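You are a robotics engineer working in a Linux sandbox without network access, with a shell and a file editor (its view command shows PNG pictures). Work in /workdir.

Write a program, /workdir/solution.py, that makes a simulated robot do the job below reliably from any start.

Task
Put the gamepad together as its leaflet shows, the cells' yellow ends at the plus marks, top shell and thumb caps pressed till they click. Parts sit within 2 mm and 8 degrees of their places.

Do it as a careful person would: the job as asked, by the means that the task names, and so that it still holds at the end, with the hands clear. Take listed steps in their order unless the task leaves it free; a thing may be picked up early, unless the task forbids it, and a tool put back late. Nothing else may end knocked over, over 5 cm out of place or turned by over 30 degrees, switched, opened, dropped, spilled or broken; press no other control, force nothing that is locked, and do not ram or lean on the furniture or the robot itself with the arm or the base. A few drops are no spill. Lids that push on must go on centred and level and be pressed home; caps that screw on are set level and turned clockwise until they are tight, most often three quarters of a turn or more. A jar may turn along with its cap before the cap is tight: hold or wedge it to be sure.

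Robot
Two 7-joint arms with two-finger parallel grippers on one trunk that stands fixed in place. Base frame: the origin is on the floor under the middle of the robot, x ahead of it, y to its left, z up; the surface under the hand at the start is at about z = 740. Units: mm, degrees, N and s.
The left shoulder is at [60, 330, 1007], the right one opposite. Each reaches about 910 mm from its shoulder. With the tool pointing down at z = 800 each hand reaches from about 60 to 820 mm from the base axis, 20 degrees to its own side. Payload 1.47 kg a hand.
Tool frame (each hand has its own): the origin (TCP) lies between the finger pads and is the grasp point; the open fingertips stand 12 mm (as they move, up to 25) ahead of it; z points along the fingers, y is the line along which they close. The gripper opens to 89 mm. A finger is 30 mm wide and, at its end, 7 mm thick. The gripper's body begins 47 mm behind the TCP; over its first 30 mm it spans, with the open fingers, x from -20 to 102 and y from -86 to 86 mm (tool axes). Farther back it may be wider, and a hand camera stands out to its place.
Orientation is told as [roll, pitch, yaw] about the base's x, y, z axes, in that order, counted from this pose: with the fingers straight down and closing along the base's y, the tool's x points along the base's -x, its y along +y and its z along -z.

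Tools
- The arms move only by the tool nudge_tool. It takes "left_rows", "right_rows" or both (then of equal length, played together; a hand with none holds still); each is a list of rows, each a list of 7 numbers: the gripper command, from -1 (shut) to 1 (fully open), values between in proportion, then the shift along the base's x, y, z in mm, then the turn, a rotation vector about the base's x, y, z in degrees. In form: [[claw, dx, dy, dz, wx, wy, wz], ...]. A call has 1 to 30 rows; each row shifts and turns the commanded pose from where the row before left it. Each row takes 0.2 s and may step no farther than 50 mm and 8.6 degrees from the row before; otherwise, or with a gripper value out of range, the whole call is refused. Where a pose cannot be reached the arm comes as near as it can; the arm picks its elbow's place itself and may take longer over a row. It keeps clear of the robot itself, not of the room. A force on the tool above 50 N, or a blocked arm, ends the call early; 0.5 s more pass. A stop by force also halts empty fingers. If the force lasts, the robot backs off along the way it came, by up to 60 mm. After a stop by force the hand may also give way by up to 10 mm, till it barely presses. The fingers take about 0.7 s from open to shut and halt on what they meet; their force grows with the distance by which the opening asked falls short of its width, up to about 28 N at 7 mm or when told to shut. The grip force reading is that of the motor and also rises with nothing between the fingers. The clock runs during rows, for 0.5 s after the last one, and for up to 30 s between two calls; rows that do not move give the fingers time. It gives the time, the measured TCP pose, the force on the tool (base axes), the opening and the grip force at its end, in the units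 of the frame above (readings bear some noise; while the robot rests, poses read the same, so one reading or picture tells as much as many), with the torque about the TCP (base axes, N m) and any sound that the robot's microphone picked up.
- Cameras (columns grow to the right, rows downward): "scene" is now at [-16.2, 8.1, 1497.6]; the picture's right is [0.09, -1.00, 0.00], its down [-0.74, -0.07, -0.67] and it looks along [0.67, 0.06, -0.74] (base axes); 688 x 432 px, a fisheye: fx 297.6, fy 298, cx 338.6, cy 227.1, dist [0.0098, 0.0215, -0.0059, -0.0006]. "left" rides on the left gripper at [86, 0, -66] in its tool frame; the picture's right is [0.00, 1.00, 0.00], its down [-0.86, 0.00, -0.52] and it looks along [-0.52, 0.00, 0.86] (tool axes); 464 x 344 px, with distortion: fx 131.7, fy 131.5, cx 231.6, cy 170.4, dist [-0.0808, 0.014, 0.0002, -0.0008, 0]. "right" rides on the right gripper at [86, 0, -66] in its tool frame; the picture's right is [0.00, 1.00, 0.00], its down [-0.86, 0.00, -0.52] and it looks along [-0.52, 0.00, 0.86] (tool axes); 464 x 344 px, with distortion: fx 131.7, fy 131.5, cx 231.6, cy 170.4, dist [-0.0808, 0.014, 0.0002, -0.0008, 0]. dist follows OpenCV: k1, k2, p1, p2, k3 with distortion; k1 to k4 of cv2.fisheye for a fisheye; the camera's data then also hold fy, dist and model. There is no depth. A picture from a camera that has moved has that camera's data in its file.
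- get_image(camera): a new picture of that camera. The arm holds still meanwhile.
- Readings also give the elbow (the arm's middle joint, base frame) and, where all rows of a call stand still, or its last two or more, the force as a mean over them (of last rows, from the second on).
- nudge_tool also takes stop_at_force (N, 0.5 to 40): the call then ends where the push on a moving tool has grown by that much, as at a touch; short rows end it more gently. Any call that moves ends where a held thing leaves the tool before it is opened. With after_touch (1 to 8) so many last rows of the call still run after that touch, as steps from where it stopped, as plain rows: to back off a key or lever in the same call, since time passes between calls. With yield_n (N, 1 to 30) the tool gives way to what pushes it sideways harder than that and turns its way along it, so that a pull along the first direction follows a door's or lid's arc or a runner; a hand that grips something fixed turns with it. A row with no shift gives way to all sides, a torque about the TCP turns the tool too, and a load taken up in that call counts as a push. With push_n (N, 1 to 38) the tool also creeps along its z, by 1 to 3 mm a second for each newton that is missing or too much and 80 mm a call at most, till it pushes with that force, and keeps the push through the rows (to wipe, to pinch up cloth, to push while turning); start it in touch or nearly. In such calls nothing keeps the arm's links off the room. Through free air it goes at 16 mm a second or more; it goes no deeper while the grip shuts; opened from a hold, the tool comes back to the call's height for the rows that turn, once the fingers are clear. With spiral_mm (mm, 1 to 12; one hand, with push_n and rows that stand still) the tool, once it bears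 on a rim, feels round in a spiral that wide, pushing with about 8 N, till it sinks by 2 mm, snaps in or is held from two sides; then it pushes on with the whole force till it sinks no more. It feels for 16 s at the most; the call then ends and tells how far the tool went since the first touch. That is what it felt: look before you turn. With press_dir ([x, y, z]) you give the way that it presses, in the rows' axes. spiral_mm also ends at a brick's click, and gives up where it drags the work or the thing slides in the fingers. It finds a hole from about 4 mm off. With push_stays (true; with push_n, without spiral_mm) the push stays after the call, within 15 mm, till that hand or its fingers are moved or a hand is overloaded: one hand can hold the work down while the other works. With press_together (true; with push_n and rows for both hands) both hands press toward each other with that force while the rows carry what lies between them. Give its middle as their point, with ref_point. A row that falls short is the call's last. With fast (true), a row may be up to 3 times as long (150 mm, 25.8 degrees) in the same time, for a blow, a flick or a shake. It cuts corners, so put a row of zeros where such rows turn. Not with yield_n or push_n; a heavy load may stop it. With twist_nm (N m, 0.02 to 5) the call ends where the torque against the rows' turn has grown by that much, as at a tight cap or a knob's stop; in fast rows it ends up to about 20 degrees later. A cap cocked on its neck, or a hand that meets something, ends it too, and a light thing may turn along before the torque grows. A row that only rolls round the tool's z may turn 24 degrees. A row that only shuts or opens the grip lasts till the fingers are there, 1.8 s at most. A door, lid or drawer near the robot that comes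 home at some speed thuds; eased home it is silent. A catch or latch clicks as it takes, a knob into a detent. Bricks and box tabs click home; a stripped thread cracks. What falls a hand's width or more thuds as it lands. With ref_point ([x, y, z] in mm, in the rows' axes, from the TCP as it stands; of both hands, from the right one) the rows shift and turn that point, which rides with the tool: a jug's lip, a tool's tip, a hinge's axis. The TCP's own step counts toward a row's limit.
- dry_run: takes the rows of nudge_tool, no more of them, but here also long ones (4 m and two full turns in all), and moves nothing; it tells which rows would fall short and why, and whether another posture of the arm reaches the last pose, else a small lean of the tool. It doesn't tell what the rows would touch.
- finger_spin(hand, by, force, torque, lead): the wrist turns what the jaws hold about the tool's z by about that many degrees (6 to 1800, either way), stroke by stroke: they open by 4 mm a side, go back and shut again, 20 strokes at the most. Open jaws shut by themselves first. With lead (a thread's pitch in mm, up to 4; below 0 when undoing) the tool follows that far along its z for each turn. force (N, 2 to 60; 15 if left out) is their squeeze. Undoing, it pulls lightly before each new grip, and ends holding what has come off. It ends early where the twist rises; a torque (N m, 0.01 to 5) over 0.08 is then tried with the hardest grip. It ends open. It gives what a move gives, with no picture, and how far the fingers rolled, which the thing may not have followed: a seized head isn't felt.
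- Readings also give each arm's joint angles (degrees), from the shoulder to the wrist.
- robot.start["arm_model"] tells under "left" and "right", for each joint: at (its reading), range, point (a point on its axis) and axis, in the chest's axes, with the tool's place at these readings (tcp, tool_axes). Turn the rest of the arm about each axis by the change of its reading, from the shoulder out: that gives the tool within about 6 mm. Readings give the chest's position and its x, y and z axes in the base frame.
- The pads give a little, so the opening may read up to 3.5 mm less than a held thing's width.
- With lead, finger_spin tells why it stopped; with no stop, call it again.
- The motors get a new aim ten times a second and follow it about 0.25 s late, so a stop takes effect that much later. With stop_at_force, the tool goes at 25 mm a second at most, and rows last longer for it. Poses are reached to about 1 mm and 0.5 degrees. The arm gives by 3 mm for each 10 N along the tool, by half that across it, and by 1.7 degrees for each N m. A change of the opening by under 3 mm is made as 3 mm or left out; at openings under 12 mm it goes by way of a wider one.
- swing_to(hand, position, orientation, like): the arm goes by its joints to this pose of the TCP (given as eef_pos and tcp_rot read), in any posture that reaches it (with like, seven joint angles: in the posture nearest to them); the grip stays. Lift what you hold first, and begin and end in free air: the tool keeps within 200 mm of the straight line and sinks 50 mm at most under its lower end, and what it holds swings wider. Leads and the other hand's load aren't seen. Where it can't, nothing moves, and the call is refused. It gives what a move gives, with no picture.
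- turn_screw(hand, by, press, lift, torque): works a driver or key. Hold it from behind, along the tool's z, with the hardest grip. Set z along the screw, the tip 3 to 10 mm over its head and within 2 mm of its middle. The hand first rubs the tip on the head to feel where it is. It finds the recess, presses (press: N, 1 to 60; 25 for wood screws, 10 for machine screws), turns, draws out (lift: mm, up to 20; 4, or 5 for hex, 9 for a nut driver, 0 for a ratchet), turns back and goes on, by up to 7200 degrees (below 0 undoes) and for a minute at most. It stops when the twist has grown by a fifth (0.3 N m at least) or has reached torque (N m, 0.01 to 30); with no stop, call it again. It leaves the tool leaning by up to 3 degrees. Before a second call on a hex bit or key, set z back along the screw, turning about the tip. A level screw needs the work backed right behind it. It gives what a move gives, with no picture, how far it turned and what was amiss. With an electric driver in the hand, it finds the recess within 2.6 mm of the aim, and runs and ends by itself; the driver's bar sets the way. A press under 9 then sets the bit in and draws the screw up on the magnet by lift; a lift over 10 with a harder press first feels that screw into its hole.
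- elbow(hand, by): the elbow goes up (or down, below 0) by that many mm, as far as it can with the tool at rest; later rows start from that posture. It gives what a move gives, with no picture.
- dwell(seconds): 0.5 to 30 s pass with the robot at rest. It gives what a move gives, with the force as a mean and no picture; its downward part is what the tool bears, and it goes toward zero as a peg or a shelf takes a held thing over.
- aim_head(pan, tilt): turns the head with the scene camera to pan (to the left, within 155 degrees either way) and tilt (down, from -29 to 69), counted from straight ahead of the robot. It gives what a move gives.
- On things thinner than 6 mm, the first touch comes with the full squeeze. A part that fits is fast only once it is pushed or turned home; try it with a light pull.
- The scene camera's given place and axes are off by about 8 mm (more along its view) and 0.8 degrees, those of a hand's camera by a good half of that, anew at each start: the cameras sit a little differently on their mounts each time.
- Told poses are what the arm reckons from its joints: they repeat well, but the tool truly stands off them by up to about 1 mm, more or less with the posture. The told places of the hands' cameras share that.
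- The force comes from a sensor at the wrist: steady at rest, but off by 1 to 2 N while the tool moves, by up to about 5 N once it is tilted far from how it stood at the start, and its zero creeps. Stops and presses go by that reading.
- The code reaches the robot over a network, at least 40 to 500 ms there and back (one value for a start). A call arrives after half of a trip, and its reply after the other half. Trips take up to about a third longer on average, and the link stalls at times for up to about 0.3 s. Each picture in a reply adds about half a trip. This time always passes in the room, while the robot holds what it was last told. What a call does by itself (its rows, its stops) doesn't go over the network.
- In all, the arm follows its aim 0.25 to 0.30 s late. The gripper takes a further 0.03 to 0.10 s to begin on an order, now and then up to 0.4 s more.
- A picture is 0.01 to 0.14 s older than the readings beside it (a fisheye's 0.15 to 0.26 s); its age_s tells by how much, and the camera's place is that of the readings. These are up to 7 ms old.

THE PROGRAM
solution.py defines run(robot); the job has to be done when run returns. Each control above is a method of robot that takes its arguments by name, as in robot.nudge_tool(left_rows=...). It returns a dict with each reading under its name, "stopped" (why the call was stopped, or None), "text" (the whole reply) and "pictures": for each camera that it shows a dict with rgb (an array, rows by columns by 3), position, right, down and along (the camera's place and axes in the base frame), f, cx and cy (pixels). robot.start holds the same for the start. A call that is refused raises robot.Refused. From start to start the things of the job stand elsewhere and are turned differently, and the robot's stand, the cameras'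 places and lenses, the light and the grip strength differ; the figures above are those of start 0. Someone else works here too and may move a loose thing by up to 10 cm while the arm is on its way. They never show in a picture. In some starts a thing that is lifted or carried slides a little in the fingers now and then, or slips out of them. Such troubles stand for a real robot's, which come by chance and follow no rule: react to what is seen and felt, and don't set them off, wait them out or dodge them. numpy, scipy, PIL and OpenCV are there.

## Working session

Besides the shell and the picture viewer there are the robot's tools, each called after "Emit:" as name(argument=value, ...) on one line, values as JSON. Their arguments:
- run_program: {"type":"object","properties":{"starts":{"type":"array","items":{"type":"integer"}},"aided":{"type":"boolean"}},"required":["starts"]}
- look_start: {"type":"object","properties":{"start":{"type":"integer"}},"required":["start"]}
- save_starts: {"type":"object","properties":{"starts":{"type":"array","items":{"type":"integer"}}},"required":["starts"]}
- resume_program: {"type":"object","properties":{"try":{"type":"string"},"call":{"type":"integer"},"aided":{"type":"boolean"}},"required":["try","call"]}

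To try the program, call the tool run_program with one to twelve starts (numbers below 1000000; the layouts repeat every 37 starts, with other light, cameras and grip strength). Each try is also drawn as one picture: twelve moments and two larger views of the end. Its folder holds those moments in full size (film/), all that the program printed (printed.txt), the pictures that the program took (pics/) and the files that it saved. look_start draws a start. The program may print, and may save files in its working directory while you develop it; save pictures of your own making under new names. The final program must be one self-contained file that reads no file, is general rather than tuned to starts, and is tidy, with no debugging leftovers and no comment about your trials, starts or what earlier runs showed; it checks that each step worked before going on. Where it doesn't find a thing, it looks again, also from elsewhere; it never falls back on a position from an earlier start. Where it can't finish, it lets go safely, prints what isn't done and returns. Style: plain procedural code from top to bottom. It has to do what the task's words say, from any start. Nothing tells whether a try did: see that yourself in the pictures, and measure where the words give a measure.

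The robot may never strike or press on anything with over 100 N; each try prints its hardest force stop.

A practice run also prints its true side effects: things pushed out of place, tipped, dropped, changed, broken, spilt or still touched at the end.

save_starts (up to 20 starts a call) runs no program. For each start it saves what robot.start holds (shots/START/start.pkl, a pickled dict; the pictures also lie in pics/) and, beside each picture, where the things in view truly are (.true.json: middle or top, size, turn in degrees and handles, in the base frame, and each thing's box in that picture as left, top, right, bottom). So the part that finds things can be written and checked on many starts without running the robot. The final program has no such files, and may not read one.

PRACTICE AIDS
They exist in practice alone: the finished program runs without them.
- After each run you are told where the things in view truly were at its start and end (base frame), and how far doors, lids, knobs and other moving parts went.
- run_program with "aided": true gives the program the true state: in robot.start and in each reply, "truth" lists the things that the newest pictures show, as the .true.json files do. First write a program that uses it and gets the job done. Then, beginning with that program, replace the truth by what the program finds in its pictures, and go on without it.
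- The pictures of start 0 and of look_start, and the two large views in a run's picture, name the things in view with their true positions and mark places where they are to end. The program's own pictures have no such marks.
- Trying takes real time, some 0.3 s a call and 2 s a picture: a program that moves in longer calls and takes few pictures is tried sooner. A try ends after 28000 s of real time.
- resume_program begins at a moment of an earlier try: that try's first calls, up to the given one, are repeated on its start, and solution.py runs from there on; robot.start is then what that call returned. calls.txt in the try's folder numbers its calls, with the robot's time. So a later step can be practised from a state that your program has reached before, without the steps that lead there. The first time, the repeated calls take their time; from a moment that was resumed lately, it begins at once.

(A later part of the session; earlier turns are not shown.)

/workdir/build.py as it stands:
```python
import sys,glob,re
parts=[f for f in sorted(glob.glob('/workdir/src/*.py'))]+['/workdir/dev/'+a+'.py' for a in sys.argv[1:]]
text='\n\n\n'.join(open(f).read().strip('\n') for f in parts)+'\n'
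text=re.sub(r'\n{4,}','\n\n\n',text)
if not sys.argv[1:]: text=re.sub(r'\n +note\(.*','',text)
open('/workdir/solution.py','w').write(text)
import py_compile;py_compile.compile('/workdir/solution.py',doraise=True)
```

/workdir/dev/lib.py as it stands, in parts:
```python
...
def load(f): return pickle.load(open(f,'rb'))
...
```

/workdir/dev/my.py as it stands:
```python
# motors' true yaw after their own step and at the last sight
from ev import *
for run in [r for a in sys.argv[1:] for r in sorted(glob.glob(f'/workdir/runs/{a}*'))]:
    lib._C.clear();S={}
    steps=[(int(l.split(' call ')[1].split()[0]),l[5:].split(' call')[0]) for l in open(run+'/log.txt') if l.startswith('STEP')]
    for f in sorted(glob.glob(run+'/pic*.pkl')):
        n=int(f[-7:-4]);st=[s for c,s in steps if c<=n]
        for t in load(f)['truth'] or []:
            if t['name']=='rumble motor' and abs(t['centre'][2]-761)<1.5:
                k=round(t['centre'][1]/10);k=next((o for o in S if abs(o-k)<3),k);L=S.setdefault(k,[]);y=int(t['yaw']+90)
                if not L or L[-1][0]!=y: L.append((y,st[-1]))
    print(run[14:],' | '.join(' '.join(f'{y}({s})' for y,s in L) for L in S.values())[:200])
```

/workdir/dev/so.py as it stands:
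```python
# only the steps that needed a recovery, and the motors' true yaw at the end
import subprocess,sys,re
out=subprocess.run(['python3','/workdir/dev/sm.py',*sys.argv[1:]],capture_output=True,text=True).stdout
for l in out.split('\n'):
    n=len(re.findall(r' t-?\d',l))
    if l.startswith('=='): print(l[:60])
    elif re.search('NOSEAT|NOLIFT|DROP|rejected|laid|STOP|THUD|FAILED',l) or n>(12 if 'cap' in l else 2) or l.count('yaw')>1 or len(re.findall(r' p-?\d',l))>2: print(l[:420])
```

Emit:
run_program(starts=[133,134,135,136,137,138,139,140,141,142,143,144], aided=true)

```text
start 133: the program ran to its end; ended at 791 s after 396 calls; force stops 0; side effects: none; picture: runs/040_start133/film.png
truly, at the start (base frame, mm): rumble motor middle [633.0, 212.0, 754.0], turned -74.0 degrees; battery cell middle [575.0, 168.0, 749.0], turned -74.0 degrees; rumble motor middle [647.0, 162.0, 754.0], turned -74.0 degrees; battery cell middle [536.0, 157.0, 749.0], turned -74.0 degrees; speaker middle [608.0, 177.0, 749.0], turned -74.0 degrees; gamepad board middle [760.0, 152.0, 755.0], turned -88.0 degrees; plug-in stick module middle [673.0, -173.0, 756.0], turned -89.0 degrees; plug-in stick module middle [674.0, -227.0, 756.0], turned -89.0 degrees; direction pad middle [551.0, -175.0, 754.0], turned -89.0 degrees; button pad middle [552.0, -229.0, 755.0], turned -89.0 degrees; menu key strip middle [611.0, -201.0, 754.0], turned -89.0 degrees; top shell middle [765.0, -36.0, 751.0], turned -83.0 degrees; red thumb cap middle [737.0, -173.0, 751.0], turned -89.0 degrees; red thumb cap middle [738.0, -225.0, 751.0], turned -89.0 degrees; inner parts tray middle [586.0, 171.0, 744.0], turned -74.0 degrees; green plug middle [541.0, -325.0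, 746.0], turned -180.0 degrees
truly, at the end (base frame, mm): rumble motor middle [555.0, -77.0, 761.0], turned -91.0 degrees; rumble motor middle [554.0, 38.0, 761.0], turned -91.0 degrees; gamepad board middle [597.0, -19.0, 766.0], turned -90.0 degrees; direction pad middle [605.0, 30.0, 775.0], turned -90.0 degrees; top shell middle [581.0, -19.0, 771.0], turned -90.0 degrees; green plug middle [541.0, -325.0, 746.0], turned -180.0 degrees; yellow plug middle [584.0, -325.0, 746.0], turned -180.0 degrees; red plug middle [627.0, -325.0, 746.0], turned -180.0 degrees; inner parts tray middle [586.0, 171.0, 744.0], turned -74.0 degrees; blue plug middle [670.0, -325.0, 746.0], turned -180.0 degrees; keys tray middle [645.0, -200.0, 744.0], turned -89.0 degrees; lower shell middle [581.0, -19.0, 758.0], turned -90.0 degrees; stick jig middle [788.0, -432.0, 785.0], turned -90.0 degrees; board rest middle [759.0, 152.0, 746.0], turned -88.0 degrees
The gamepad is together.

start 134: the program ran to its end; ended at 694 s after 366 calls; force stops 0; side effects: none; picture: runs/040_start134/film.png
truly, at the start (base frame, mm): rumble motor middle [615.0, 254.0, 754.0], turned -80.0 degrees; battery cell middle [553.0, 216.0, 749.0], turned -80.0 degrees; rumble motor middle [624.0, 202.0, 754.0], turned -80.0 degrees; battery cell middle [513.0, 209.0, 749.0], turned -80.0 degrees; speaker middle [586.0, 222.0, 749.0], turned -80.0 degrees; gamepad board middle [724.0, 254.0, 755.0], turned -79.0 degrees; plug-in stick module middle [665.0, -129.0, 756.0], turned -88.0 degrees; plug-in stick module middle [667.0, -182.0, 756.0], turned -88.0 degrees; direction pad middle [543.0, -133.0, 754.0], turned -88.0 degrees; button pad middle [545.0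, -186.0, 755.0], turned -88.0 degrees; menu key strip middle [604.0, -158.0, 754.0], turned -88.0 degrees; top shell middle [710.0, 51.0, 751.0], turned 88.0 degrees; red thumb cap middle [731.0, -179.0, 751.0], turned -88.0 degrees; green plug middle [491.0, -275.0, 746.0], turned -180.0 degrees; yellow plug middle [534.0, -275.0, 746.0], turned -180.0 degrees; inner parts tray middle [564.0, 218.0, 744.0], turned -80.0 degrees
truly, at the end (base frame, mm): gamepad board middle [547.0, 31.0, 766.0], turned -90.0 degrees; plug-in stick module middle [536.0, 51.0, 776.0], turned -90.0 degrees; plug-in stick module middle [536.0, 13.0, 776.0], turned -90.0 degrees; direction pad middle [555.0, 80.0, 775.0], turned -90.0 degrees; button pad middle [555.0, -18.0, 775.0], turned -90.0 degrees; menu key strip middle [563.0, 31.0, 774.0], turned -90.0 degrees; top shell middle [531.0, 31.0, 771.0], turned -90.0 degrees; green plug middle [491.0, -275.0, 746.0], turned -180.0 degrees; yellow plug middle [534.0, -275.0, 746.0], turned -180.0 degrees; red plug middle [577.0, -275.0, 746.0], turned -180.0 degrees; inner parts tray middle [564.0, 218.0, 744.0], turned -80.0 degrees; blue plug middle [620.0, -275.0, 746.0], turned -180.0 degrees; keys tray middle [638.0, -156.0, 744.0], turned -88.0 degrees; stick jig middle [738.0, -382.0, 785.0], turned -90.0 degrees; board rest middle [723.0, 255.0, 746.0], turned -79.0 degrees; lower shell middle [531.0, 31.0, 758.0], turned -90.0 degrees
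The gamepad is together.

start 135: the program ran to its end; ended at 697 s after 376 calls; force stops 0; side effects: none; picture: runs/040_start135/film.png
truly, at the start (base frame, mm): rumble motor middle [681.0, 170.0, 754.0], turned -94.0 degrees; battery cell middle [611.0, 149.0, 749.0], turned -94.0 degrees; rumble motor middle [677.0, 118.0, 754.0], turned -94.0 degrees; battery cell middle [571.0, 152.0, 749.0], turned -94.0 degrees; speaker middle [645.0, 147.0, 749.0], turned -94.0 degrees; gamepad board middle [758.0, 129.0, 755.0], turned -90.0 degrees; plug-in stick module middle [700.0, -166.0, 756.0], turned -94.0 degrees; plug-in stick module middle [696.0, -220.0, 756.0], turned -94.0 degrees; direction pad middle [578.0, -157.0, 754.0], turned -94.0 degrees; button pad middle [575.0, -211.0, 755.0], turned -94.0 degrees; menu key strip middle [636.0, -188.0, 754.0], turned -94.0 degrees; top shell middle [755.0, -30.0, 751.0], turned -90.0 degrees; red thumb cap middle [764.0, -171.0, 751.0], turned -94.0 degrees; red thumb cap middle [760.0, -223.0, 751.0], turned -94.0 degrees; lower shell middle [580.0, -20.0, 758.0], turned -90.0 degrees; inner parts tray middle [623.0, 148.0, 744.0], turned -94.0 degrees
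truly, at the end (base frame, mm): rumble motor middle [554.0, -76.0, 761.0], turned -88.0 degrees; rumble motor middle [554.0, 39.0, 761.0], turned -91.0 degrees; gamepad board middle [597.0, -19.0, 766.0], turned -90.0 degrees; top shell middle [581.0, -19.0, 771.0], turned -90.0 degrees; green plug middle [541.0, -325.0, 746.0], turned -180.0 degrees; yellow plug middle [584.0, -325.0, 746.0], turned -180.0 degrees; red plug middle [627.0, -325.0, 746.0], turned -180.0 degrees; blue plug middle [670.0, -325.0, 746.0], turned -180.0 degrees; inner parts tray middle [623.0, 148.0, 744.0], turned -94.0 degrees; keys tray middle [670.0, -191.0, 744.0], turned -94.0 degrees; lower shell middle [581.0, -19.0, 758.0], turned -90.0 degrees; stick jig middle [788.0, -432.0, 785.0], turned -90.0 degrees; board rest middle [758.0, 129.0, 746.0], turned -90.0 degrees
The gamepad is together.

start 136: the program ran to its end; ended at 754 s after 374 calls; force stops 0; side effects: none; picture: runs/040_start136/film.png
truly, at the start (base frame, mm): rumble motor middle [694.0, 120.0, 754.0], turned -95.0 degrees; battery cell middle [624.0, 100.0, 749.0], turned -95.0 degrees; rumble motor middle [690.0, 68.0, 754.0], turned -95.0 degrees; battery cell middle [585.0, 103.0, 749.0], turned -95.0 degrees; speaker middle [658.0, 97.0, 749.0], turned -95.0 degrees; gamepad board middle [783.0, 54.0, 755.0], turned -99.0 degrees; plug-in stick module middle [714.0, -266.0, 756.0], turned -89.0 degrees; plug-in stick module middle [715.0, -320.0, 756.0], turned -89.0 degrees; direction pad middle [592.0, -268.0, 754.0], turned -89.0 degrees; button pad middle [593.0, -322.0, 755.0], turned -89.0 degrees; menu key strip middle [653.0, -294.0, 754.0], turned -89.0 degrees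; top shell middle [781.0, -111.0, 751.0], turned -91.0 degrees; red thumb cap middle [778.0, -266.0, 751.0], turned -89.0 degrees; red thumb cap middle [779.0, -318.0, 751.0], turned -89.0 degrees; inner parts tray middle [636.0, 99.0, 744.0], turned -95.0 degrees; green plug middle [591.0, -425.0, 746.0], turned 180.0 degrees
truly, at the end (base frame, mm): rumble motor middle [605.0, -62.0, 761.0], turned -89.0 degrees; rumble motor middle [605.0, -177.0, 761.0], turned -88.0 degrees; gamepad board middle [647.0, -120.0, 766.0], turned -90.0 degrees; button pad middle [655.0, -168.0, 775.0], turned -90.0 degrees; top shell middle [631.0, -120.0, 771.0], turned -90.0 degrees; green plug middle [591.0, -425.0, 746.0], turned 180.0 degrees; yellow plug middle [634.0, -425.0, 746.0], turned 180.0 degrees; red plug middle [677.0, -425.0, 746.0], turned 180.0 degrees; keys tray middle [687.0, -293.0, 744.0], turned -89.0 degrees; lower shell middle [631.0, -119.0, 758.0], turned -90.0 degrees; blue plug middle [720.0, -425.0, 746.0], turned 180.0 degrees; inner parts tray middle [636.0, 99.0, 744.0], turned -95.0 degrees
The gamepad is together.

start 137: the program ran to its end; ended at 711 s after 374 calls; force stops 0; side effects: none; picture: runs/040_start137/film.png
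truly, at the start (base frame, mm): rumble motor middle [602.0, 219.0, 754.0], turned -93.0 degrees; battery cell middle [532.0, 197.0, 749.0], turned -93.0 degrees; rumble motor middle [598.0, 167.0, 754.0], turned -93.0 degrees; battery cell middle [492.0, 199.0, 749.0], turned -93.0 degrees; speaker middle [566.0, 195.0, 749.0], turned -93.0 degrees; gamepad board middle [696.0, 219.0, 755.0], turned -82.0 degrees; plug-in stick module middle [648.0, -133.0, 756.0], turned -97.0 degrees; plug-in stick module middle [641.0, -187.0, 756.0], turned -97.0 degrees; direction pad middle [526.0, -119.0, 754.0], turned -97.0 degrees; button pad middle [520.0, -173.0, 755.0], turned -97.0 degrees; menu key strip middle [583.0, -153.0, 754.0], turned -97.0 degrees; top shell middle [697.0, 13.0, 751.0], turned -88.0 degrees; red thumb cap middle [711.0, -141.0, 751.0], turned -97.0 degrees; red thumb cap middle [705.0, -193.0, 751.0], turned -97.0 degrees; inner parts tray middle [544.0, 196.0, 744.0], turned -93.0 degrees; lower shell middle [530.0, 30.0, 758.0], turned -90.0 degrees
truly, at the end (base frame, mm): gamepad board middle [547.0, 30.0, 766.0], turned -90.0 degrees; plug-in stick module middle [536.0, 49.0, 776.0], turned -90.0 degrees; plug-in stick module middle [536.0, 11.0, 776.0], turned -90.0 degrees; direction pad middle [555.0, 79.0, 775.0], turned -90.0 degrees; button pad middle [555.0, -19.0, 775.0], turned -90.0 degrees; menu key strip middle [563.0, 30.0, 774.0], turned -90.0 degrees; top shell middle [531.0, 30.0, 771.0], turned -90.0 degrees; green plug middle [491.0, -275.0, 746.0], turned -180.0 degrees; yellow plug middle [534.0, -275.0, 746.0], turned -180.0 degrees; red plug middle [577.0, -275.0, 746.0], turned -180.0 degrees; inner parts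 tray middle [544.0, 196.0, 744.0], turned -93.0 degrees; blue plug middle [620.0, -275.0, 746.0], turned -180.0 degrees; keys tray middle [617.0, -157.0, 744.0], turned -97.0 degrees; board rest middle [695.0, 219.0, 746.0], turned -82.0 degrees; stick jig middle [738.0, -382.0, 785.0], turned -90.0 degrees; lower shell middle [531.0, 30.0, 758.0], turned -90.0 degrees
The gamepad is together.

start 138: the program ran to its end; ended at 678 s after 370 calls; force stops 0; side effects: none; picture: runs/040_start138/film.png
truly, at the start (base frame, mm): rumble motor middle [612.0, 132.0, 754.0], turned -110.0 degrees; battery cell middle [539.0, 131.0, 749.0], turned -110.0 degrees; rumble motor middle [594.0, 83.0, 754.0], turned -110.0 degrees; battery cell middle [502.0, 144.0, 749.0], turned -110.0 degrees; speaker middle [571.0, 119.0, 749.0], turned -110.0 degrees; gamepad board middle [709.0, 159.0, 755.0], turned -80.0 degrees; plug-in stick module middle [623.0, -233.0, 756.0], turned -88.0 degrees; plug-in stick module middle [625.0, -287.0, 756.0], turned -88.0 degrees; direction pad middle [501.0, -236.0, 754.0], turned -88.0 degrees; button pad middle [503.0, -290.0, 755.0], turned -88.0 degrees; menu key strip middle [562.0, -262.0, 754.0], turned -88.0 degrees; top shell middle [690.0, -74.0, 751.0], turned 131.0 degrees; red thumb cap middle [687.0, -232.0, 751.0], turned -88.0 degrees; red thumb cap middle [689.0, -284.0, 751.0], turned -88.0 degrees; green plug middle [491.0, -375.0, 746.0], turned -180.0 degrees; inner parts tray middle [551.0, 127.0, 744.0], turned -110.0 degrees
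truly, at the end (base frame, mm): rumble motor middle [504.0, -12.0, 761.0], turned -91.0 degrees; rumble motor middle [504.0, -126.0, 761.0], turned -88.0 degrees; gamepad board middle [547.0, -69.0, 766.0], turned -90.0 degrees; top shell middle [531.0, -69.0, 771.0], turned -90.0 degrees; green plug middle [491.0, -375.0, 746.0], turned -180.0 degrees; yellow plug middle [534.0, -375.0, 746.0], turned -180.0 degrees; red plug middle [577.0, -375.0, 746.0], turned -180.0 degrees; keys tray middle [596.0, -261.0, 744.0], turned -88.0 degrees; blue plug middle [620.0, -375.0, 746.0], turned -180.0 degrees; inner parts tray middle [551.0, 127.0, 744.0], turned -110.0 degrees; lower shell middle [531.0, -69.0, 758.0], turned -90.0 degrees; stick jig middle [738.0, -482.0, 785.0], turned -90.0 degrees; board rest middle [708.0, 159.0, 746.0], turned -80.0 degrees
The gamepad is together.

start 139: the program ran to its end; ended at 874 s after 392 calls; force stops 0; side effects: none; picture: runs/040_start139/film.png
truly, at the start (base frame, mm): rumble motor middle [657.0, 160.0, 754.0], turned -92.0 degrees; battery cell middle [588.0, 136.0, 749.0], turned -92.0 degrees; rumble motor middle [655.0, 108.0, 754.0], turned -92.0 degrees; battery cell middle [548.0, 137.0, 749.0], turned -92.0 degrees; speaker middle [622.0, 135.0, 749.0], turned -92.0 degrees; gamepad board middle [758.0, 109.0, 755.0], turned -94.0 degrees; plug-in stick module middle [678.0, -219.0, 756.0], turned -88.0 degrees; plug-in stick module middle [681.0, -273.0, 756.0], turned -88.0 degrees; direction pad middle [557.0, -224.0, 754.0], turned -88.0 degrees; button pad middle [559.0, -278.0, 755.0], turned -88.0 degrees; menu key strip middle [618.0, -249.0, 754.0], turned -88.0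 degrees; top shell middle [729.0, -67.0, 751.0], turned -106.0 degrees; red thumb cap middle [742.0, -217.0, 751.0], turned -88.0 degrees; red thumb cap middle [745.0, -269.0, 751.0], turned -88.0 degrees; inner parts tray middle [600.0, 135.0, 744.0], turned -92.0 degrees; lower shell middle [580.0, -70.0, 758.0], turned -90.0 degrees
truly, at the end (base frame, mm): gamepad board middle [597.0, -69.0, 766.0], turned -90.0 degrees; direction pad middle [605.0, -20.0, 775.0], turned -90.0 degrees; top shell middle [581.0, -70.0, 771.0], turned -90.0 degrees; red thumb cap middle [586.0, -49.0, 788.0], turned -88.0 degrees; red thumb cap middle [586.0, -87.0, 788.0], turned -87.0 degrees; green plug middle [541.0, -375.0, 746.0], turned -180.0 degrees; yellow plug middle [584.0, -375.0, 746.0], turned -180.0 degrees; red plug middle [627.0, -375.0, 746.0], turned -180.0 degrees; blue plug middle [670.0, -375.0, 746.0], turned -180.0 degrees; keys tray middle [652.0, -247.0, 744.0], turned -88.0 degrees; inner parts tray middle [600.0, 135.0, 744.0], turned -92.0 degrees; lower shell middle [581.0, -69.0, 758.0], turned -90.0 degrees; stick jig middle [788.0, -482.0, 785.0], turned -90.0 degrees; board rest middle [757.0, 110.0, 746.0], turned -94.0 degrees
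The gamepad is together.

start 140: the program ran to its end; ended at 926 s after 448 calls; force stops 0; side effects: none; picture: runs/040_start140/film.png
truly, at the start (base frame, mm): rumble motor middle [587.0, 155.0, 754.0], turned -100.0 degrees; battery cell middle [516.0, 140.0, 749.0], turned -100.0 degrees; rumble motor middle [578.0, 103.0, 754.0], turned -100.0 degrees; battery cell middle [476.0, 147.0, 749.0], turned -100.0 degrees; speaker middle [549.0, 135.0, 749.0], turned -100.0 degrees; gamepad board middle [716.0, 144.0, 755.0], turned -91.0 degrees; plug-in stick module middle [641.0, -238.0, 756.0], turned -87.0 degrees; plug-in stick module middle [644.0, -292.0, 756.0], turned -87.0 degrees; direction pad middle [519.0, -245.0, 754.0], turned -87.0 degrees; button pad middle [522.0, -299.0, 755.0], turned -87.0 degrees; menu key strip middle [581.0, -268.0, 754.0], turned -87.0 degrees; top shell middle [687.0, -60.0, 751.0], turned 0.0 degrees; red thumb cap middle [705.0, -235.0, 751.0], turned -87.0 degrees; red thumb cap middle [708.0, -287.0, 751.0], turned -87.0 degrees; green plug middle [491.0, -375.0, 746.0], turned -180.0 degrees; yellow plug middle [534.0, -375.0, 746.0], turned -180.0 degrees
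truly, at the end (base frame, mm): rumble motor middle [505.0, -127.0, 761.0], turned -90.0 degrees; rumble motor middle [505.0, -12.0, 761.0], turned -90.0 degrees; gamepad board middle [547.0, -69.0, 766.0], turned -90.0 degrees; top shell middle [531.0, -69.0, 771.0], turned -90.0 degrees; green plug middle [491.0, -375.0, 746.0], turned -180.0 degrees; yellow plug middle [534.0, -375.0, 746.0], turned -180.0 degrees; red plug middle [577.0, -375.0, 746.0], turned -180.0 degrees; blue plug middle [620.0, -375.0, 746.0], turned -180.0 degrees; keys tray middle [615.0, -266.0, 744.0], turned -87.0 degrees; inner parts tray middle [528.0, 138.0, 744.0], turned -100.0 degrees; lower shell middle [531.0, -69.0, 758.0], turned -90.0 degrees; stick jig middle [738.0, -482.0, 785.0], turned -90.0 degrees; board rest middle [716.0, 145.0, 746.0], turned -91.0 degrees
The gamepad is together.

start 141: the program ran to its end; ended at 647 s after 352 calls; force stops 0; side effects: none; picture: runs/040_start141/film.png
truly, at the start (base frame, mm): rumble motor middle [638.0, 319.0, 754.0], turned -95.0 degrees; battery cell middle [568.0, 299.0, 749.0], turned -95.0 degrees; rumble motor middle [634.0, 267.0, 754.0], turned -95.0 degrees; battery cell middle [528.0, 303.0, 749.0], turned -95.0 degrees; speaker middle [602.0, 296.0, 749.0], turned -95.0 degrees; gamepad board middle [723.0, 232.0, 755.0], turned -93.0 degrees; plug-in stick module middle [660.0, -86.0, 756.0], turned -94.0 degrees; plug-in stick module middle [656.0, -140.0, 756.0], turned -94.0 degrees; direction pad middle [538.0, -77.0, 754.0], turned -94.0 degrees; button pad middle [534.0, -131.0, 755.0], turned -94.0 degrees; menu key strip middle [596.0, -108.0, 754.0], turned -94.0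 degrees; top shell middle [686.0, 54.0, 751.0], turned -157.0 degrees; red thumb cap middle [724.0, -92.0, 751.0], turned -94.0 degrees; red thumb cap middle [720.0, -144.0, 751.0], turned -94.0 degrees; green plug middle [491.0, -225.0, 746.0], turned -180.0 degrees; yellow plug middle [534.0, -225.0, 746.0], turned -180.0 degrees
truly, at the end (base frame, mm): gamepad board middle [546.0, 80.0, 766.0], turned -90.0 degrees; plug-in stick module middle [536.0, 62.0, 776.0], turned -90.0 degrees; plug-in stick module middle [535.0, 99.0, 776.0], turned -90.0 degrees; direction pad middle [554.0, 129.0, 775.0], turned -90.0 degrees; button pad middle [555.0, 31.0, 775.0], turned -90.0 degrees; menu key strip middle [563.0, 80.0, 774.0], turned -90.0 degrees; top shell middle [531.0, 80.0, 771.0], turned -90.0 degrees; red thumb cap middle [536.0, 63.0, 788.0], turned -107.0 degrees; red thumb cap middle [535.0, 100.0, 788.0], turned -94.0 degrees; green plug middle [491.0, -225.0, 746.0], turned -180.0 degrees; yellow plug middle [534.0, -225.0, 746.0], turned -180.0 degrees; inner parts tray middle [580.0, 298.0, 744.0], turned -95.0 degrees; red plug middle [577.0, -225.0, 746.0], turned -180.0 degrees; blue plug middle [620.0, -225.0, 746.0], turned -180.0 degrees; lower shell middle [531.0, 80.0, 758.0], turned -90.0 degrees; stick jig middle [738.0, -332.0, 785.0], turned -90.0 degrees
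The gamepad is together.

start 142: the program ran to its end; ended at 659 s after 356 calls; force stops 0; side effects: none; picture: runs/040_start142/film.png
truly, at the start (base frame, mm): rumble motor middle [655.0, 228.0, 754.0], turned -97.0 degrees; battery cell middle [584.0, 210.0, 749.0], turned -97.0 degrees; rumble motor middle [648.0, 176.0, 754.0], turned -97.0 degrees; battery cell middle [544.0, 215.0, 749.0], turned -97.0 degrees; speaker middle [618.0, 206.0, 749.0], turned -97.0 degrees; gamepad board middle [753.0, 237.0, 755.0], turned -79.0 degrees; plug-in stick module middle [673.0, -136.0, 756.0], turned -99.0 degrees; plug-in stick module middle [664.0, -189.0, 756.0], turned -99.0 degrees; direction pad middle [552.0, -118.0, 754.0], turned -99.0 degrees; button pad middle [544.0, -171.0, 755.0], turned -99.0 degrees; menu key strip middle [607.0, -153.0, 754.0], turned -99.0 degrees; top shell middle [720.0, 25.0, 751.0], turned -115.0 degrees; red thumb cap middle [736.0, -146.0, 751.0], turned -99.0 degrees; red thumb cap middle [728.0, -198.0, 751.0], turned -99.0 degrees; green plug middle [541.0, -275.0, 746.0], turned -180.0 degrees; yellow plug middle [584.0, -275.0, 746.0], turned -180.0 degrees
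truly, at the end (base frame, mm): gamepad board middle [595.0, 29.0, 766.0], turned -90.0 degrees; plug-in stick module middle [585.0, 49.0, 776.0], turned -90.0 degrees; plug-in stick module middle [584.0, 11.0, 776.0], turned -90.0 degrees; direction pad middle [603.0, 79.0, 775.0], turned -90.0 degrees; button pad middle [603.0, -19.0, 775.0], turned -90.0 degrees; menu key strip middle [611.0, 30.0, 774.0], turned -90.0 degrees; top shell middle [580.0, 30.0, 771.0], turned -90.0 degrees; green plug middle [541.0, -275.0, 746.0], turned -180.0 degrees; yellow plug middle [584.0, -275.0, 746.0], turned -180.0 degrees; red plug middle [627.0, -275.0, 746.0], turned -180.0 degrees; inner parts tray middle [596.0, 209.0, 744.0], turned -97.0 degrees; blue plug middle [670.0, -275.0, 746.0], turned -180.0 degrees; keys tray middle [641.0, -159.0, 744.0], turned -99.0 degrees; board rest middle [752.0, 237.0, 746.0], turned -79.0 degrees; lower shell middle [580.0, 30.0, 758.0], turned -90.0 degrees; stick jig middle [788.0, -382.0, 785.0], turned -90.0 degrees
The gamepad is together.

start 143: the program ran to its end; ended at 699 s after 386 calls; force stops 0; side effects: none; picture: runs/040_start143/film.png
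truly, at the start (base frame, mm): rumble motor middle [608.0, 121.0, 754.0], turned -97.0 degrees; battery cell middle [538.0, 103.0, 749.0], turned -97.0 degrees; rumble motor middle [603.0, 69.0, 754.0], turned -97.0 degrees; battery cell middle [498.0, 107.0, 749.0], turned -97.0 degrees; speaker middle [572.0, 99.0, 749.0], turned -97.0 degrees; gamepad board middle [703.0, 170.0, 755.0], turned -101.0 degrees; plug-in stick module middle [625.0, -232.0, 756.0], turned -83.0 degrees; plug-in stick module middle [632.0, -285.0, 756.0], turned -83.0 degrees; direction pad middle [504.0, -247.0, 754.0], turned -83.0 degrees; button pad middle [511.0, -301.0, 755.0], turned -83.0 degrees; menu key strip middle [567.0, -266.0, 754.0], turned -83.0 degrees; top shell middle [706.0, -82.0, 751.0], turned -90.0 degrees; red thumb cap middle [689.0, -225.0, 751.0], turned -83.0 degrees; red thumb cap middle [695.0, -276.0, 751.0], turned -83.0 degrees; inner parts tray middle [550.0, 101.0, 744.0], turned -97.0 degrees; lower shell middle [530.0, -70.0, 758.0], turned -90.0 degrees
truly, at the end (base frame, mm): rumble motor middle [505.0, -12.0, 761.0], turned -90.0 degrees; gamepad board middle [547.0, -69.0, 766.0], turned -90.0 degrees; top shell middle [531.0, -69.0, 771.0], turned -90.0 degrees; green plug middle [491.0, -375.0, 746.0], turned -180.0 degrees; yellow plug middle [534.0, -375.0, 746.0], turned -180.0 degrees; red plug middle [577.0, -375.0, 746.0], turned -180.0 degrees; keys tray middle [601.0, -262.0, 744.0], turned -83.0 degrees; blue plug middle [620.0, -375.0, 746.0], turned -180.0 degrees; inner parts tray middle [550.0, 101.0, 744.0], turned -97.0 degrees; lower shell middle [531.0, -69.0, 758.0], turned -90.0 degrees; board rest middle [703.0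, 170.0, 746.0], turned -101.0 degrees; stick jig middle [738.0, -482.0, 785.0], turned -90.0 degrees
The gamepad is together.

start 144: the program ran to its end; ended at 857 s after 409 calls; force stops 0; side effects: none; picture: runs/040_start144/film.png
truly, at the start (base frame, mm): rumble motor middle [633.0, 221.0, 754.0], turned -78.0 degrees; battery cell middle [571.0, 181.0, 749.0], turned -78.0 degrees; rumble motor middle [643.0, 170.0, 754.0], turned -78.0 degrees; battery cell middle [532.0, 173.0, 749.0], turned -78.0 degrees; speaker middle [605.0, 188.0, 749.0], turned -78.0 degrees; gamepad board middle [753.0, 168.0, 755.0], turned -60.0 degrees; plug-in stick module middle [720.0, -194.0, 756.0], turned -92.0 degrees; plug-in stick module middle [719.0, -248.0, 756.0], turned -92.0 degrees; direction pad middle [598.0, -190.0, 754.0], turned -92.0 degrees; button pad middle [597.0, -244.0, 755.0], turned -92.0 degrees; menu key strip middle [658.0, -219.0, 754.0], turned -92.0 degrees; top shell middle [739.0, -43.0, 751.0], turned 173.0 degrees; red thumb cap middle [784.0, -197.0, 751.0], turned -92.0 degrees; red thumb cap middle [783.0, -249.0, 751.0], turned -92.0 degrees; green plug middle [541.0, -325.0, 746.0], turned -180.0 degrees; yellow plug middle [584.0, -325.0, 746.0], turned -180.0 degrees
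truly, at the end (base frame, mm): rumble motor middle [555.0, -77.0, 761.0], turned -90.0 degrees; rumble motor middle [555.0, 38.0, 761.0], turned -88.0 degrees; gamepad board middle [597.0, -19.0, 766.0], turned -90.0 degrees; top shell middle [581.0, -19.0, 771.0], turned -90.0 degrees; green plug middle [541.0, -325.0, 746.0], turned -180.0 degrees; yellow plug middle [584.0, -325.0, 746.0], turned -180.0 degrees; red plug middle [627.0, -325.0, 746.0], turned -180.0 degrees; inner parts tray middle [583.0, 183.0, 744.0], turned -78.0 degrees; blue plug middle [670.0, -325.0, 746.0], turned -180.0 degrees; keys tray middle [692.0, -220.0, 744.0], turned -92.0 degrees; lower shell middle [581.0, -19.0, 758.0], turned -90.0 degrees; stick jig middle [788.0, -432.0, 785.0], turned -90.0 degrees; board rest middle [752.0, 168.0, 746.0], turned -60.0 degrees
The gamepad is together.
```

```bash
cd /workdir && diff -rq src /tmp/src_040; python3 dev/so.py 040 | cut -c1-420; cd dev; export OMP_NUM_THREADS=1; python3 my.py 040 2>&1 | tail -30
```

```text
== 040_start133 The gamepad is together. [('734.4', '1114')]
 top shell c269: DROPc283 [587.8 -18.0 823.6  t31.0 NOTE rejected s1.54 s1.55 NOTE fetch [606.4 -18.0 791.7 | -0.7 6.9 -88.2] 59 59 NOTE laid 0 [431. -20. 740.] s1.54 s1.54 t1.1 p1.9 SNAP p0.6
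== 040_start134 The gamepad is together. [('636.4', '1003')]
 right motor c89: s1.93 t3.2 NOTE yaw -3.4 NOTE yaw 0.9 p-0.8
== 040_start135 The gamepad is together. [('631.6', '1029')]
 left motor c70: t3.9 NOTE yaw -5.9 NOTE yaw 0.0 p-0.5
 top shell c275: t1.4 p1.7 p1.5 p1.4 SNAP p0.2
== 040_start136 The gamepad is together. [('698.6', '998')]
 top shell c283: t5.0 t4.6 t4.5 t1.4 p1.7 SNAP p0.4
== 040_start137 The gamepad is together. [('661.3', '1004')]
 left motor c70: t3.7 NOTE yaw 3.3 NOTE yaw -0.7 p-1.0
 direction pad c218: NOLIFT s2.11 s2.12 t-0.5 p-0.0
 top shell c283: t7.0 t7.6 t6.9 t7.1 t1.2 p1.5 SNAP p0.3
== 040_start138 The gamepad is together. [('627.0', '977')]
== 040_start139 The gamepad is together. [('810.8', '1086')]
 right motor c89: s1.96 s1.96 t2.6 NOTE yaw 4.4 NOTE yaw -0.3 p-0.7
== 040_start140 The gamepad is together. [('863.5', '1263')]
 left cap c293: s2.06 t5.7 t6.0 t6.3 t6.1 t6.1 t6.1 t6.0 t6.1 t6.1 t6.0 t6.3 t5.9 t6.0 t6.2 t5.9 t6.4 t5.9 t5.7 t5.7 t6.0 t5.8 t5.8 t5.7 t5.7 t5.8 t5.8 t5.8 t5.7 t6.0 t5.8 t5.8 t5.8 NOSEAT s2.08 s0.83 s1.71 t6.3 t6.1 t6.2 t0.6 p0.8 SNAP p-0.2
== 040_start141 The gamepad is together. [('597.4', '913')]
== 040_start142 The gamepad is together. [('609.3', '917')]
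== 040_start143 The gamepad is together. [('647.4', '975')]
== 040_start144 The gamepad is together. [('790.8', '1274')]
 right motor c89: s1.99 t6.1 t3.3 NOTE yaw 3.4 NOTE yaw 0.4 p-0.6
 top shell c277: t2.1 p2.0 p1.9 p2.1 p1.9 p1.8 NOTE fetch [596.6 -20.6 781.8 | 0.0 0.0 -89.3] 59 59 NOTE rejected s1.48 s1.48 t0.9 p1.4 SNAP p0.2
040_start133 -2(left motor) -1(top shell) | 0(right motor) 1(left stick) -1(top shell)
040_start134 2(left motor) 1(top shell) | -4(right motor) -1(right motor)
040_start135 -6(left motor) 0(left motor) -1(left cell) | 2(right motor) 1(right cell) 2(left stick)
040_start136 1(left motor) | 2(right motor)
040_start137 4(left motor) 0(left motor) 1(top shell) | 1(right motor) 0(top shell)
040_start138 0(left motor) -1(left cap) | 2(right motor)
040_start139 1(left motor) 0(board) 1(left stick) | 3(right motor) -1(right motor)
040_start140 0(left motor) | 0(right motor) -1(right cell) 0(left stick) 1(top shell) 0(left cap)
040_start141 2(left motor) | -1(right motor)
040_start142 4(left motor) | 2(right motor)
040_start143 -1(left motor) 0(top shell) | 1(right motor)
040_start144 1(left motor) 2(top shell) 1(top shell) 2(top shell) | 3(right motor) 0(right motor) -1(top shell) 0(top shell)
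```

```bash
cd /workdir; sed -n 1,143p src/20_models.py
```

```text
# ---------------------------------------------------------------- what the things look like
# Each thing's frame lies in its underside: x to the player's right, y away from the player.

PALE, WHITE, STEEL, GOLD = (0.98, 0.97, 0.94), (1.1, 1.1, 1.1), (1.0, 1.0, 1.0), (0.85, 0.62, 0.2)
SLATE, COAL, GREEN = (0.42, 0.44, 0.5), (0.22, 0.22, 0.24), (0.25, 0.5, 0.32)
TEAL, YELLOW, BLUE = (0.2, 0.62, 0.56), (1.0, 0.8, 0.22), (0.25, 0.42, 0.68)
ORANGE, RED, PURPLE = (0.85, 0.44, 0.22), (0.85, 0.27, 0.23), (0.47, 0.32, 0.68)
SHADE = (0.15, 0.2, 0.15)
POLISHED = CHROME, CHROME_SIDE, BRASS, BRASS_SIDE = (
    (1.25, 1.25, 1.3), (1.25, 1.22, 1.13), (1.2, 0.9, 0.25), (1.2, 0.85, 0.2))
CROSS = ((1, 0), (0, 1), (-1, 0), (0, -1))
FLOOR, RIM, POSTS, BOARD_TOP = 3.0, 11.8, 14.3, 2.2


def shell_outline():
    half = np.vstack([circle(32.6, -20, 5.6, 90, 17), circle(58.07, -26.34, 18.42, 191, 366),
                      [(70.3, 12.3)], circle(61.07, 35.88, 8.55, 0, 90)])
    return np.vstack([half, half[::-1] * (-1, 1)])


def fixture_faces():
    faces = block(oblong(0, 1, 87.25, 56.6), -8, 0.3, PALE)
    for side in (-1, 1):
        for x, y in ((76.4, 22.4), (39.9, 50.75), (20.05, -20.85)):
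            faces += solid(circle(side * x, y, 5.8), [(0, 0), (0, 7.2), (-0.8, 8.2)], COAL)
    return faces


def lower_shell_faces():
    def ring(x, y, radius, top):
        return swept(circle(x, y, radius), [(1.9, FLOOR), (1.9, top), (0.3, top), (0, top - 1), (0, FLOOR)], SLATE)

    outline = shell_outline()
    faces = (swept(outline, [(0, 0), (0, RIM), (-2.3, RIM)], SLATE) + flat(grown(outline, -2.3), FLOOR, SLATE)
             + swept(outline, [(-2.3, RIM), (-2.3, FLOOR)], COAL) + ring(0, 1.7, 9.7, 7.1))
    for side in (-1, 1):
        faces += ring(side * 57.5, -26.45, 10.6, 8.9) + block(circle(side * 56.9, 35.6, 2.55), FLOOR, POSTS, SLATE)
        faces += block(circle(side * 52, 0.6, 4), FLOOR, POSTS, SLATE)
        faces += solid(circle(side * 52, 0.6, 1.63), [(0, POSTS), (0, 17.8), (-0.8, 20.3)], SLATE)
        slot = side * 27
        for end in (-1, 1):
            faces += block(oblong(slot + end * 23.5, 24.6, 0.66, 4.9), FLOOR, 10.7, SLATE, STEEL)
            for y in (17.7, 31.5):
                faces += block(oblong(slot + end * 15, y, 1.8, 1), FLOOR, 8.65, COAL, SLATE)
        for mark in ((slot + 18.9, 37, 2.2, 0.4), (slot + 18.9, 37, 0.4, 2.2), (slot + 21.7, 24.6, 1.2, 4.5)):
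            faces += flat(oblong(*mark), FLOOR + 0.2, GOLD)
    return faces


def board_faces():
    def walls(outline):
        return swept(outline, [(1.55, BOARD_TOP), (1.55, 6.05), (0.4, 6.05), (0, 5.9), (0, BOARD_TOP)], WHITE)

    face = BOARD_TOP + 0.3
    faces = block(oblong(0, 0, 64.7, 24.9), 0, BOARD_TOP, GREEN) + walls(oblong(0, 15.9, 16.45, 5.05))
    faces += walls(oblong(-49, 8, 13.55, 13.55)) + walls(oblong(49, 8, 14, 14, 4.8))
    for x in (-10, 0, 10):
        faces += flat(circle(x, 15.9, 3), face, GOLD)
    for side in (-1, 1):
        faces += walls(oblong(side * 19, -11.3, 12.6, 11.25, 6.4))
        faces += flat(circle(side * 52, -15, 2.15), face, (0.1, 0.15, 0.1))
        for x, y in CROSS:
            faces += flat(circle(side * 49 + 8 * x, 8 + 8 * y, 3), face, GOLD)
        for strip in range(-2, 3):
            faces += flat(oblong(side * 19.85 + 2.5 * strip, -11.15, 0.7, 6), face, GOLD)
        for x, y in ((26, 13.85), (41, -17)):
            faces += block(oblong(side * x, y, 3.45, 3.45), BOARD_TOP, 3.5, COAL)
    return faces


def speaker_faces():
    return (solid(circle(0, 0, 8.95), [(0, 0), (0, 8.65), (-0.7, 9.35)], ORANGE)
            + flat(circle(0, 0, 6.6), 9.45, (0.26, 0.26, 0.28)))


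def motor_faces():
    return (block(circle(0, 0, 9.8), 0, 12.9, CHROME_SIDE, CHROME) + block(circle(0, 0, 0.7), 12.9, 20.2, WHITE)
            + block(circle(0, 0.1, 8.1, -10, 190), 14.3, 19.9, BRASS_SIDE, BRASS))


def cell_faces():
    faces = (block(circle(0, 0, 5.15), -21.5, 9.2, BLUE) + block(circle(0, 0, 5.15), 9.2, 21.2, YELLOW)
             + block(circle(0, 0, 1.8), 21.2, 22.2, STEEL))
    return moved(faces, frame((0, 0, 5.15), turn=(0, 90, 0)))


def stick_faces():
    gimbal, dark_teal = np.vstack([circle(-0.9, -0.15, 5.2, -90, 90), [(-6.1, 4.2), (-6.1, -5)]]), (0.16, 0.5, 0.48)
    return (block(oblong(0, 0, 12, 10.45, 5.5), 0, 2.9, (0.25, 0.33, 0.55), (0.14, 0.21, 0.41))
            + block(oblong(-0.9, 0.25, 6.4, 6.3), 2.9, 14.5, CHROME_SIDE, CHROME)
            + flat(gimbal, 15.4, (0.21, 0.13, 0.14))
            + block(oblong(-9, 0.05, 1.3, 4.65), 2.9, 13.75, dark_teal)
            + block(oblong(-1.4, 8.4, 4.6, 1.45), 2.9, 14.2, dark_teal)
            + block(oblong(-10, 0.25, 0.4, 1.8), 7.85, 11.4, STEEL)
            + block(oblong(7.65, 0.25, 1.65, 4.15), 2.9, 7, (0.25, 0.39, 0.4))
            + block(oblong(-1.2, 0, 1.8, 1.6), 14.5, 22.7, (0.2, 0.17, 0.18)))


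def direction_pad_faces():
    return (block(oblong(0, 0, 12.85, 12.85), 0, 1.8, (0.27, 0.27, 0.28))
            + block(circle(0, 0, 11.2), 1.8, 17.4, (0.3, 0.3, 0.31))
            + block(oblong(0, 0, 10.85, 3.5), 17.4, 20.15, (0.47, 0.48, 0.53))
            + block(oblong(0, 0, 3.5, 10.85), 17.4, 20.15, (0.47, 0.48, 0.53)))


def button_pad_faces():
    faces = block(oblong(0, 0, 13.45, 13.45, 3.9), 0, 2.05, (0.75, 0.75, 0.76))
    for (x, y), colour in zip(CROSS, ((1.0, 0.5, 0.2), TEAL, YELLOW, (0.3, 0.48, 0.8))):
        faces += solid(circle(8.45 * x, 8.45 * y, 4.05), [(0, 2.05), (0, 18.55), (-0.8, 20.45)], colour,
                       tuple(0.85 * value + 0.2 for value in colour))
    return faces


def menu_strip_faces():
    faces = block(oblong(0, 0, 15.85, 4.35), 0, 1.7, PURPLE) + block(oblong(0, 0, 12.5, 3), 1.7, 16.25, PURPLE)
    for x in (-10, 0, 10):
        faces += block(circle(x, 0, 2.7), 16.25, 18.6, PURPLE)
    return faces


def top_shell_faces():
    holes = [circle(-19, 4.5, 9.6), circle(19, 4.5, 9.6), circle(-48.95, 23.45, 12.65),
             np.vstack([circle(11.2, 31.4, 3.9, -90, 90), circle(-11.2, 31.4, 3.9, 90, 270)])]
    holes += [circle(48.95 + 8.55 * x, 23.45 + 8.55 * y, 4.9) for x, y in CROSS]
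    faces = swept(shell_outline(), [(0.15, 0), (0.15, 20.9), (-0.25, 21.9)], WHITE)
    faces += flat(grown(shell_outline(), -0.25), 21.9, WHITE, holes)
    for number, hole in enumerate(holes):
        faces += swept(hole, [(0, 21.9), (0, 19.9)], (0.9, 0.9, 0.9))
        faces += flat(grown(hole, 9), 12, SHADE) if number < 2 else flat(hole, 19.9, SHADE)
    return faces


def thumb_cap_faces():
    profile = [(-0.7, 0), (-0.7, 1.2), (-2, 3), (-4.5, 4.5), (-4.5, 9.5), (0, 10.6), (0, 13.5), (-1.15, 14.6)]
    socket = flat(circle(0, 0, 2.1)[::-1], -0.05, (0.35, 0.1, 0.08))
    return solid(circle(0, 0, 8.95), profile, RED) + socket


def finger_faces():
    """One finger, with its tip at z = 0 and its pad in the plane y = 0."""
    return block(oblong(0, 3.3, 14.5, 3.3), 0.8, 42, COAL) + block(oblong(0, 10, 9, 3.4), 10, 42, COAL)
```

```bash
cd /workdir && ls start0/pics shots | head -40; python3 - <<'E'
import json,glob
f=sorted(glob.glob('/workdir/shots/*/pics/*scene.true.json'))[:1] or sorted(glob.glob('/workdir/shots/*/*/*.true.json'))[:1]
print(f)
d=json.load(open(f[0]))
for t in (d if isinstance(d,list) else d.get('things',d)): print(str(t)[:260])
E
```

```text
shots:
0
1
10
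11
12
13
14
15
16
17
18
19
2
20
21
22
23
24
25
26
27
28
29
3
30
31
32
33
34
35
36
4
5
6
7
8
9

start0/pics:
['/workdir/shots/0/pics/000_scene.true.json']
{'name': 'rumble motor', 'centre': [622.0, 146.0, 754.0], 'size': [20.0, 20.0, 20.0], 'yaw': -88.0, 'tilt': 0, 'foot_top_z': [744.0, 764.0]}
{'name': 'battery cell', 'centre': [555.0, 117.0, 749.0], 'size': [44.0, 10.0, 10.0], 'yaw': -88.0, 'tilt': 0, 'foot_top_z': [744.0, 754.0], 'box': [316, 247, 331, 251]}
{'name': 'rumble motor', 'centre': [624.0, 94.0, 754.0], 'size': [20.0, 20.0, 20.0], 'yaw': -88.0, 'tilt': 0, 'foot_top_z': [744.0, 764.0]}
{'name': 'battery cell', 'centre': [515.0, 115.0, 749.0], 'size': [44.0, 10.0, 10.0], 'yaw': -88.0, 'tilt': 0, 'foot_top_z': [744.0, 754.0]}
{'name': 'speaker', 'centre': [589.0, 118.0, 749.0], 'size': [18.0, 18.0, 10.0], 'yaw': -88.0, 'tilt': 0, 'foot_top_z': [744.0, 754.0]}
{'name': 'gamepad board', 'centre': [720.0, 118.0, 755.0], 'size': [131.0, 49.0, 7.0], 'yaw': -95.0, 'tilt': 0, 'foot_top_z': [752.0, 759.0]}
{'name': 'plug-in stick module', 'centre': [627.0, -235.0, 756.0], 'size': [24.0, 21.0, 24.0], 'yaw': -93.0, 'tilt': 0, 'foot_top_z': [744.0, 767.0]}
{'name': 'plug-in stick module', 'centre': [625.0, -289.0, 756.0], 'size': [24.0, 21.0, 24.0], 'yaw': -93.0, 'tilt': 0, 'foot_top_z': [744.0, 767.0]}
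{'name': 'direction pad', 'centre': [506.0, -229.0, 754.0], 'size': [26.0, 26.0, 21.0], 'yaw': -93.0, 'tilt': 0, 'foot_top_z': [744.0, 765.0], 'box': [427, 263, 436, 273]}
{'name': 'button pad', 'centre': [503.0, -283.0, 755.0], 'size': [27.0, 27.0, 21.0], 'yaw': -93.0, 'tilt': 0, 'foot_top_z': [744.0, 765.0], 'box': [442, 264, 452, 274]}
{'name': 'menu key strip', 'centre': [564.0, -259.0, 754.0], 'size': [32.0, 9.0, 20.0], 'yaw': -93.0, 'tilt': 0, 'foot_top_z': [744.0, 764.0], 'box': [433, 250, 443, 257]}
{'name': 'top shell', 'centre': [689.0, -76.0, 751.0], 'size': [153.0, 89.0, 22.0], 'yaw': -110.0, 'tilt': 0, 'foot_top_z': [740.0, 762.0], 'box': [360, 206, 405, 239]}
{'name': 'red thumb cap', 'centre': [691.0, -240.0, 751.0], 'size': [18.0, 18.0, 15.0], 'yaw': -93.0, 'tilt': 0, 'foot_top_z': [744.0, 759.0]}
{'name': 'red thumb cap', 'centre': [689.0, -291.0, 751.0], 'size': [18.0, 18.0, 15.0], 'yaw': -93.0, 'tilt': 0, 'foot_top_z': [744.0, 759.0]}
{'name': 'inner parts tray', 'centre': [567.0, 118.0, 744.0], 'size': [116.0, 164.0, 9.0], 'yaw': -88.0, 'tilt': 0, 'foot_top_z': [740.0, 749.0], 'box': [303, 227, 343, 269]}
{'name': 'lower shell', 'centre': [530.0, -70.0, 758.0], 'size': [153.0, 89.0, 20.0], 'yaw': -90.0, 'tilt': 0, 'foot_top_z': [748.0, 768.0], 'box': [357, 244, 407, 272]}
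```

```bash
cd /workdir && python3 build.py && cat > dev/shadow.py <<'E'
import ast,builtins,collections
src=open('/workdir/solution.py').read();t=ast.parse(src)
top={n.name for n in t.body if isinstance(n,ast.FunctionDef)}
for n in t.body:
    if isinstance(n,ast.FunctionDef):
        loc={a.arg for a in ast.walk(n) if isinstance(a,ast.arg)}|{a.id for a in ast.walk(n) if isinstance(a,ast.Name) and isinstance(a.ctx,ast.Store)}
        s=loc&(top|set(dir(builtins)))-{'_'}
        used={a.id for a in ast.walk(n) if isinstance(a,ast.Name) and isinstance(a.ctx,ast.Load)}
        if s: print(n.name,'shadows',s)
        if loc-used-{'_'}: print(n.name,'unused',loc-used-{'_'})
uses=collections.Counter(a.id for a in ast.walk(t) if isinstance(a,ast.Name) and isinstance(a.ctx,ast.Load))
glob={a.id for n in t.body if isinstance(n,ast.Assign) for a in ast.walk(n) if isinstance(a,ast.Name) and isinstance(a.ctx,ast.Store)}
print('unused top',[x for x in top|glob if not uses[x]])
print('longest',sorted(((n.end_lineno-n.lineno+1,n.name) for n in t.body if isinstance(n,ast.FunctionDef)),reverse=True)[:8])
E
python3 dev/shadow.py; awk 'length>120' solution.py; wc -l solution.py; grep -n "kind(" dev/*.py | head
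```

```text
kind shadows {'level'}
balanced shadows {'level'}
fit shadows {'scenery'}
top_view shadows {'heights'}
candidates shadows {'level'}
may_lie_at shadows {'kind'}
search shadows {'lift', 'level'}
mistaken shadows {'kind'}
locate shadows {'kind'}
measure_seat shadows {'kind'}
put_in shadows {'kind'}
assemble shadows {'kind'}
unused top ['run']
longest [(44, 'draw'), (36, 'compare'), (34, 'candidates'), (33, 'put_in'), (33, 'calibrate'), (31, 'plan_fetch'), (30, 'fit'), (28, 'locate')]
1590 solution.py
```

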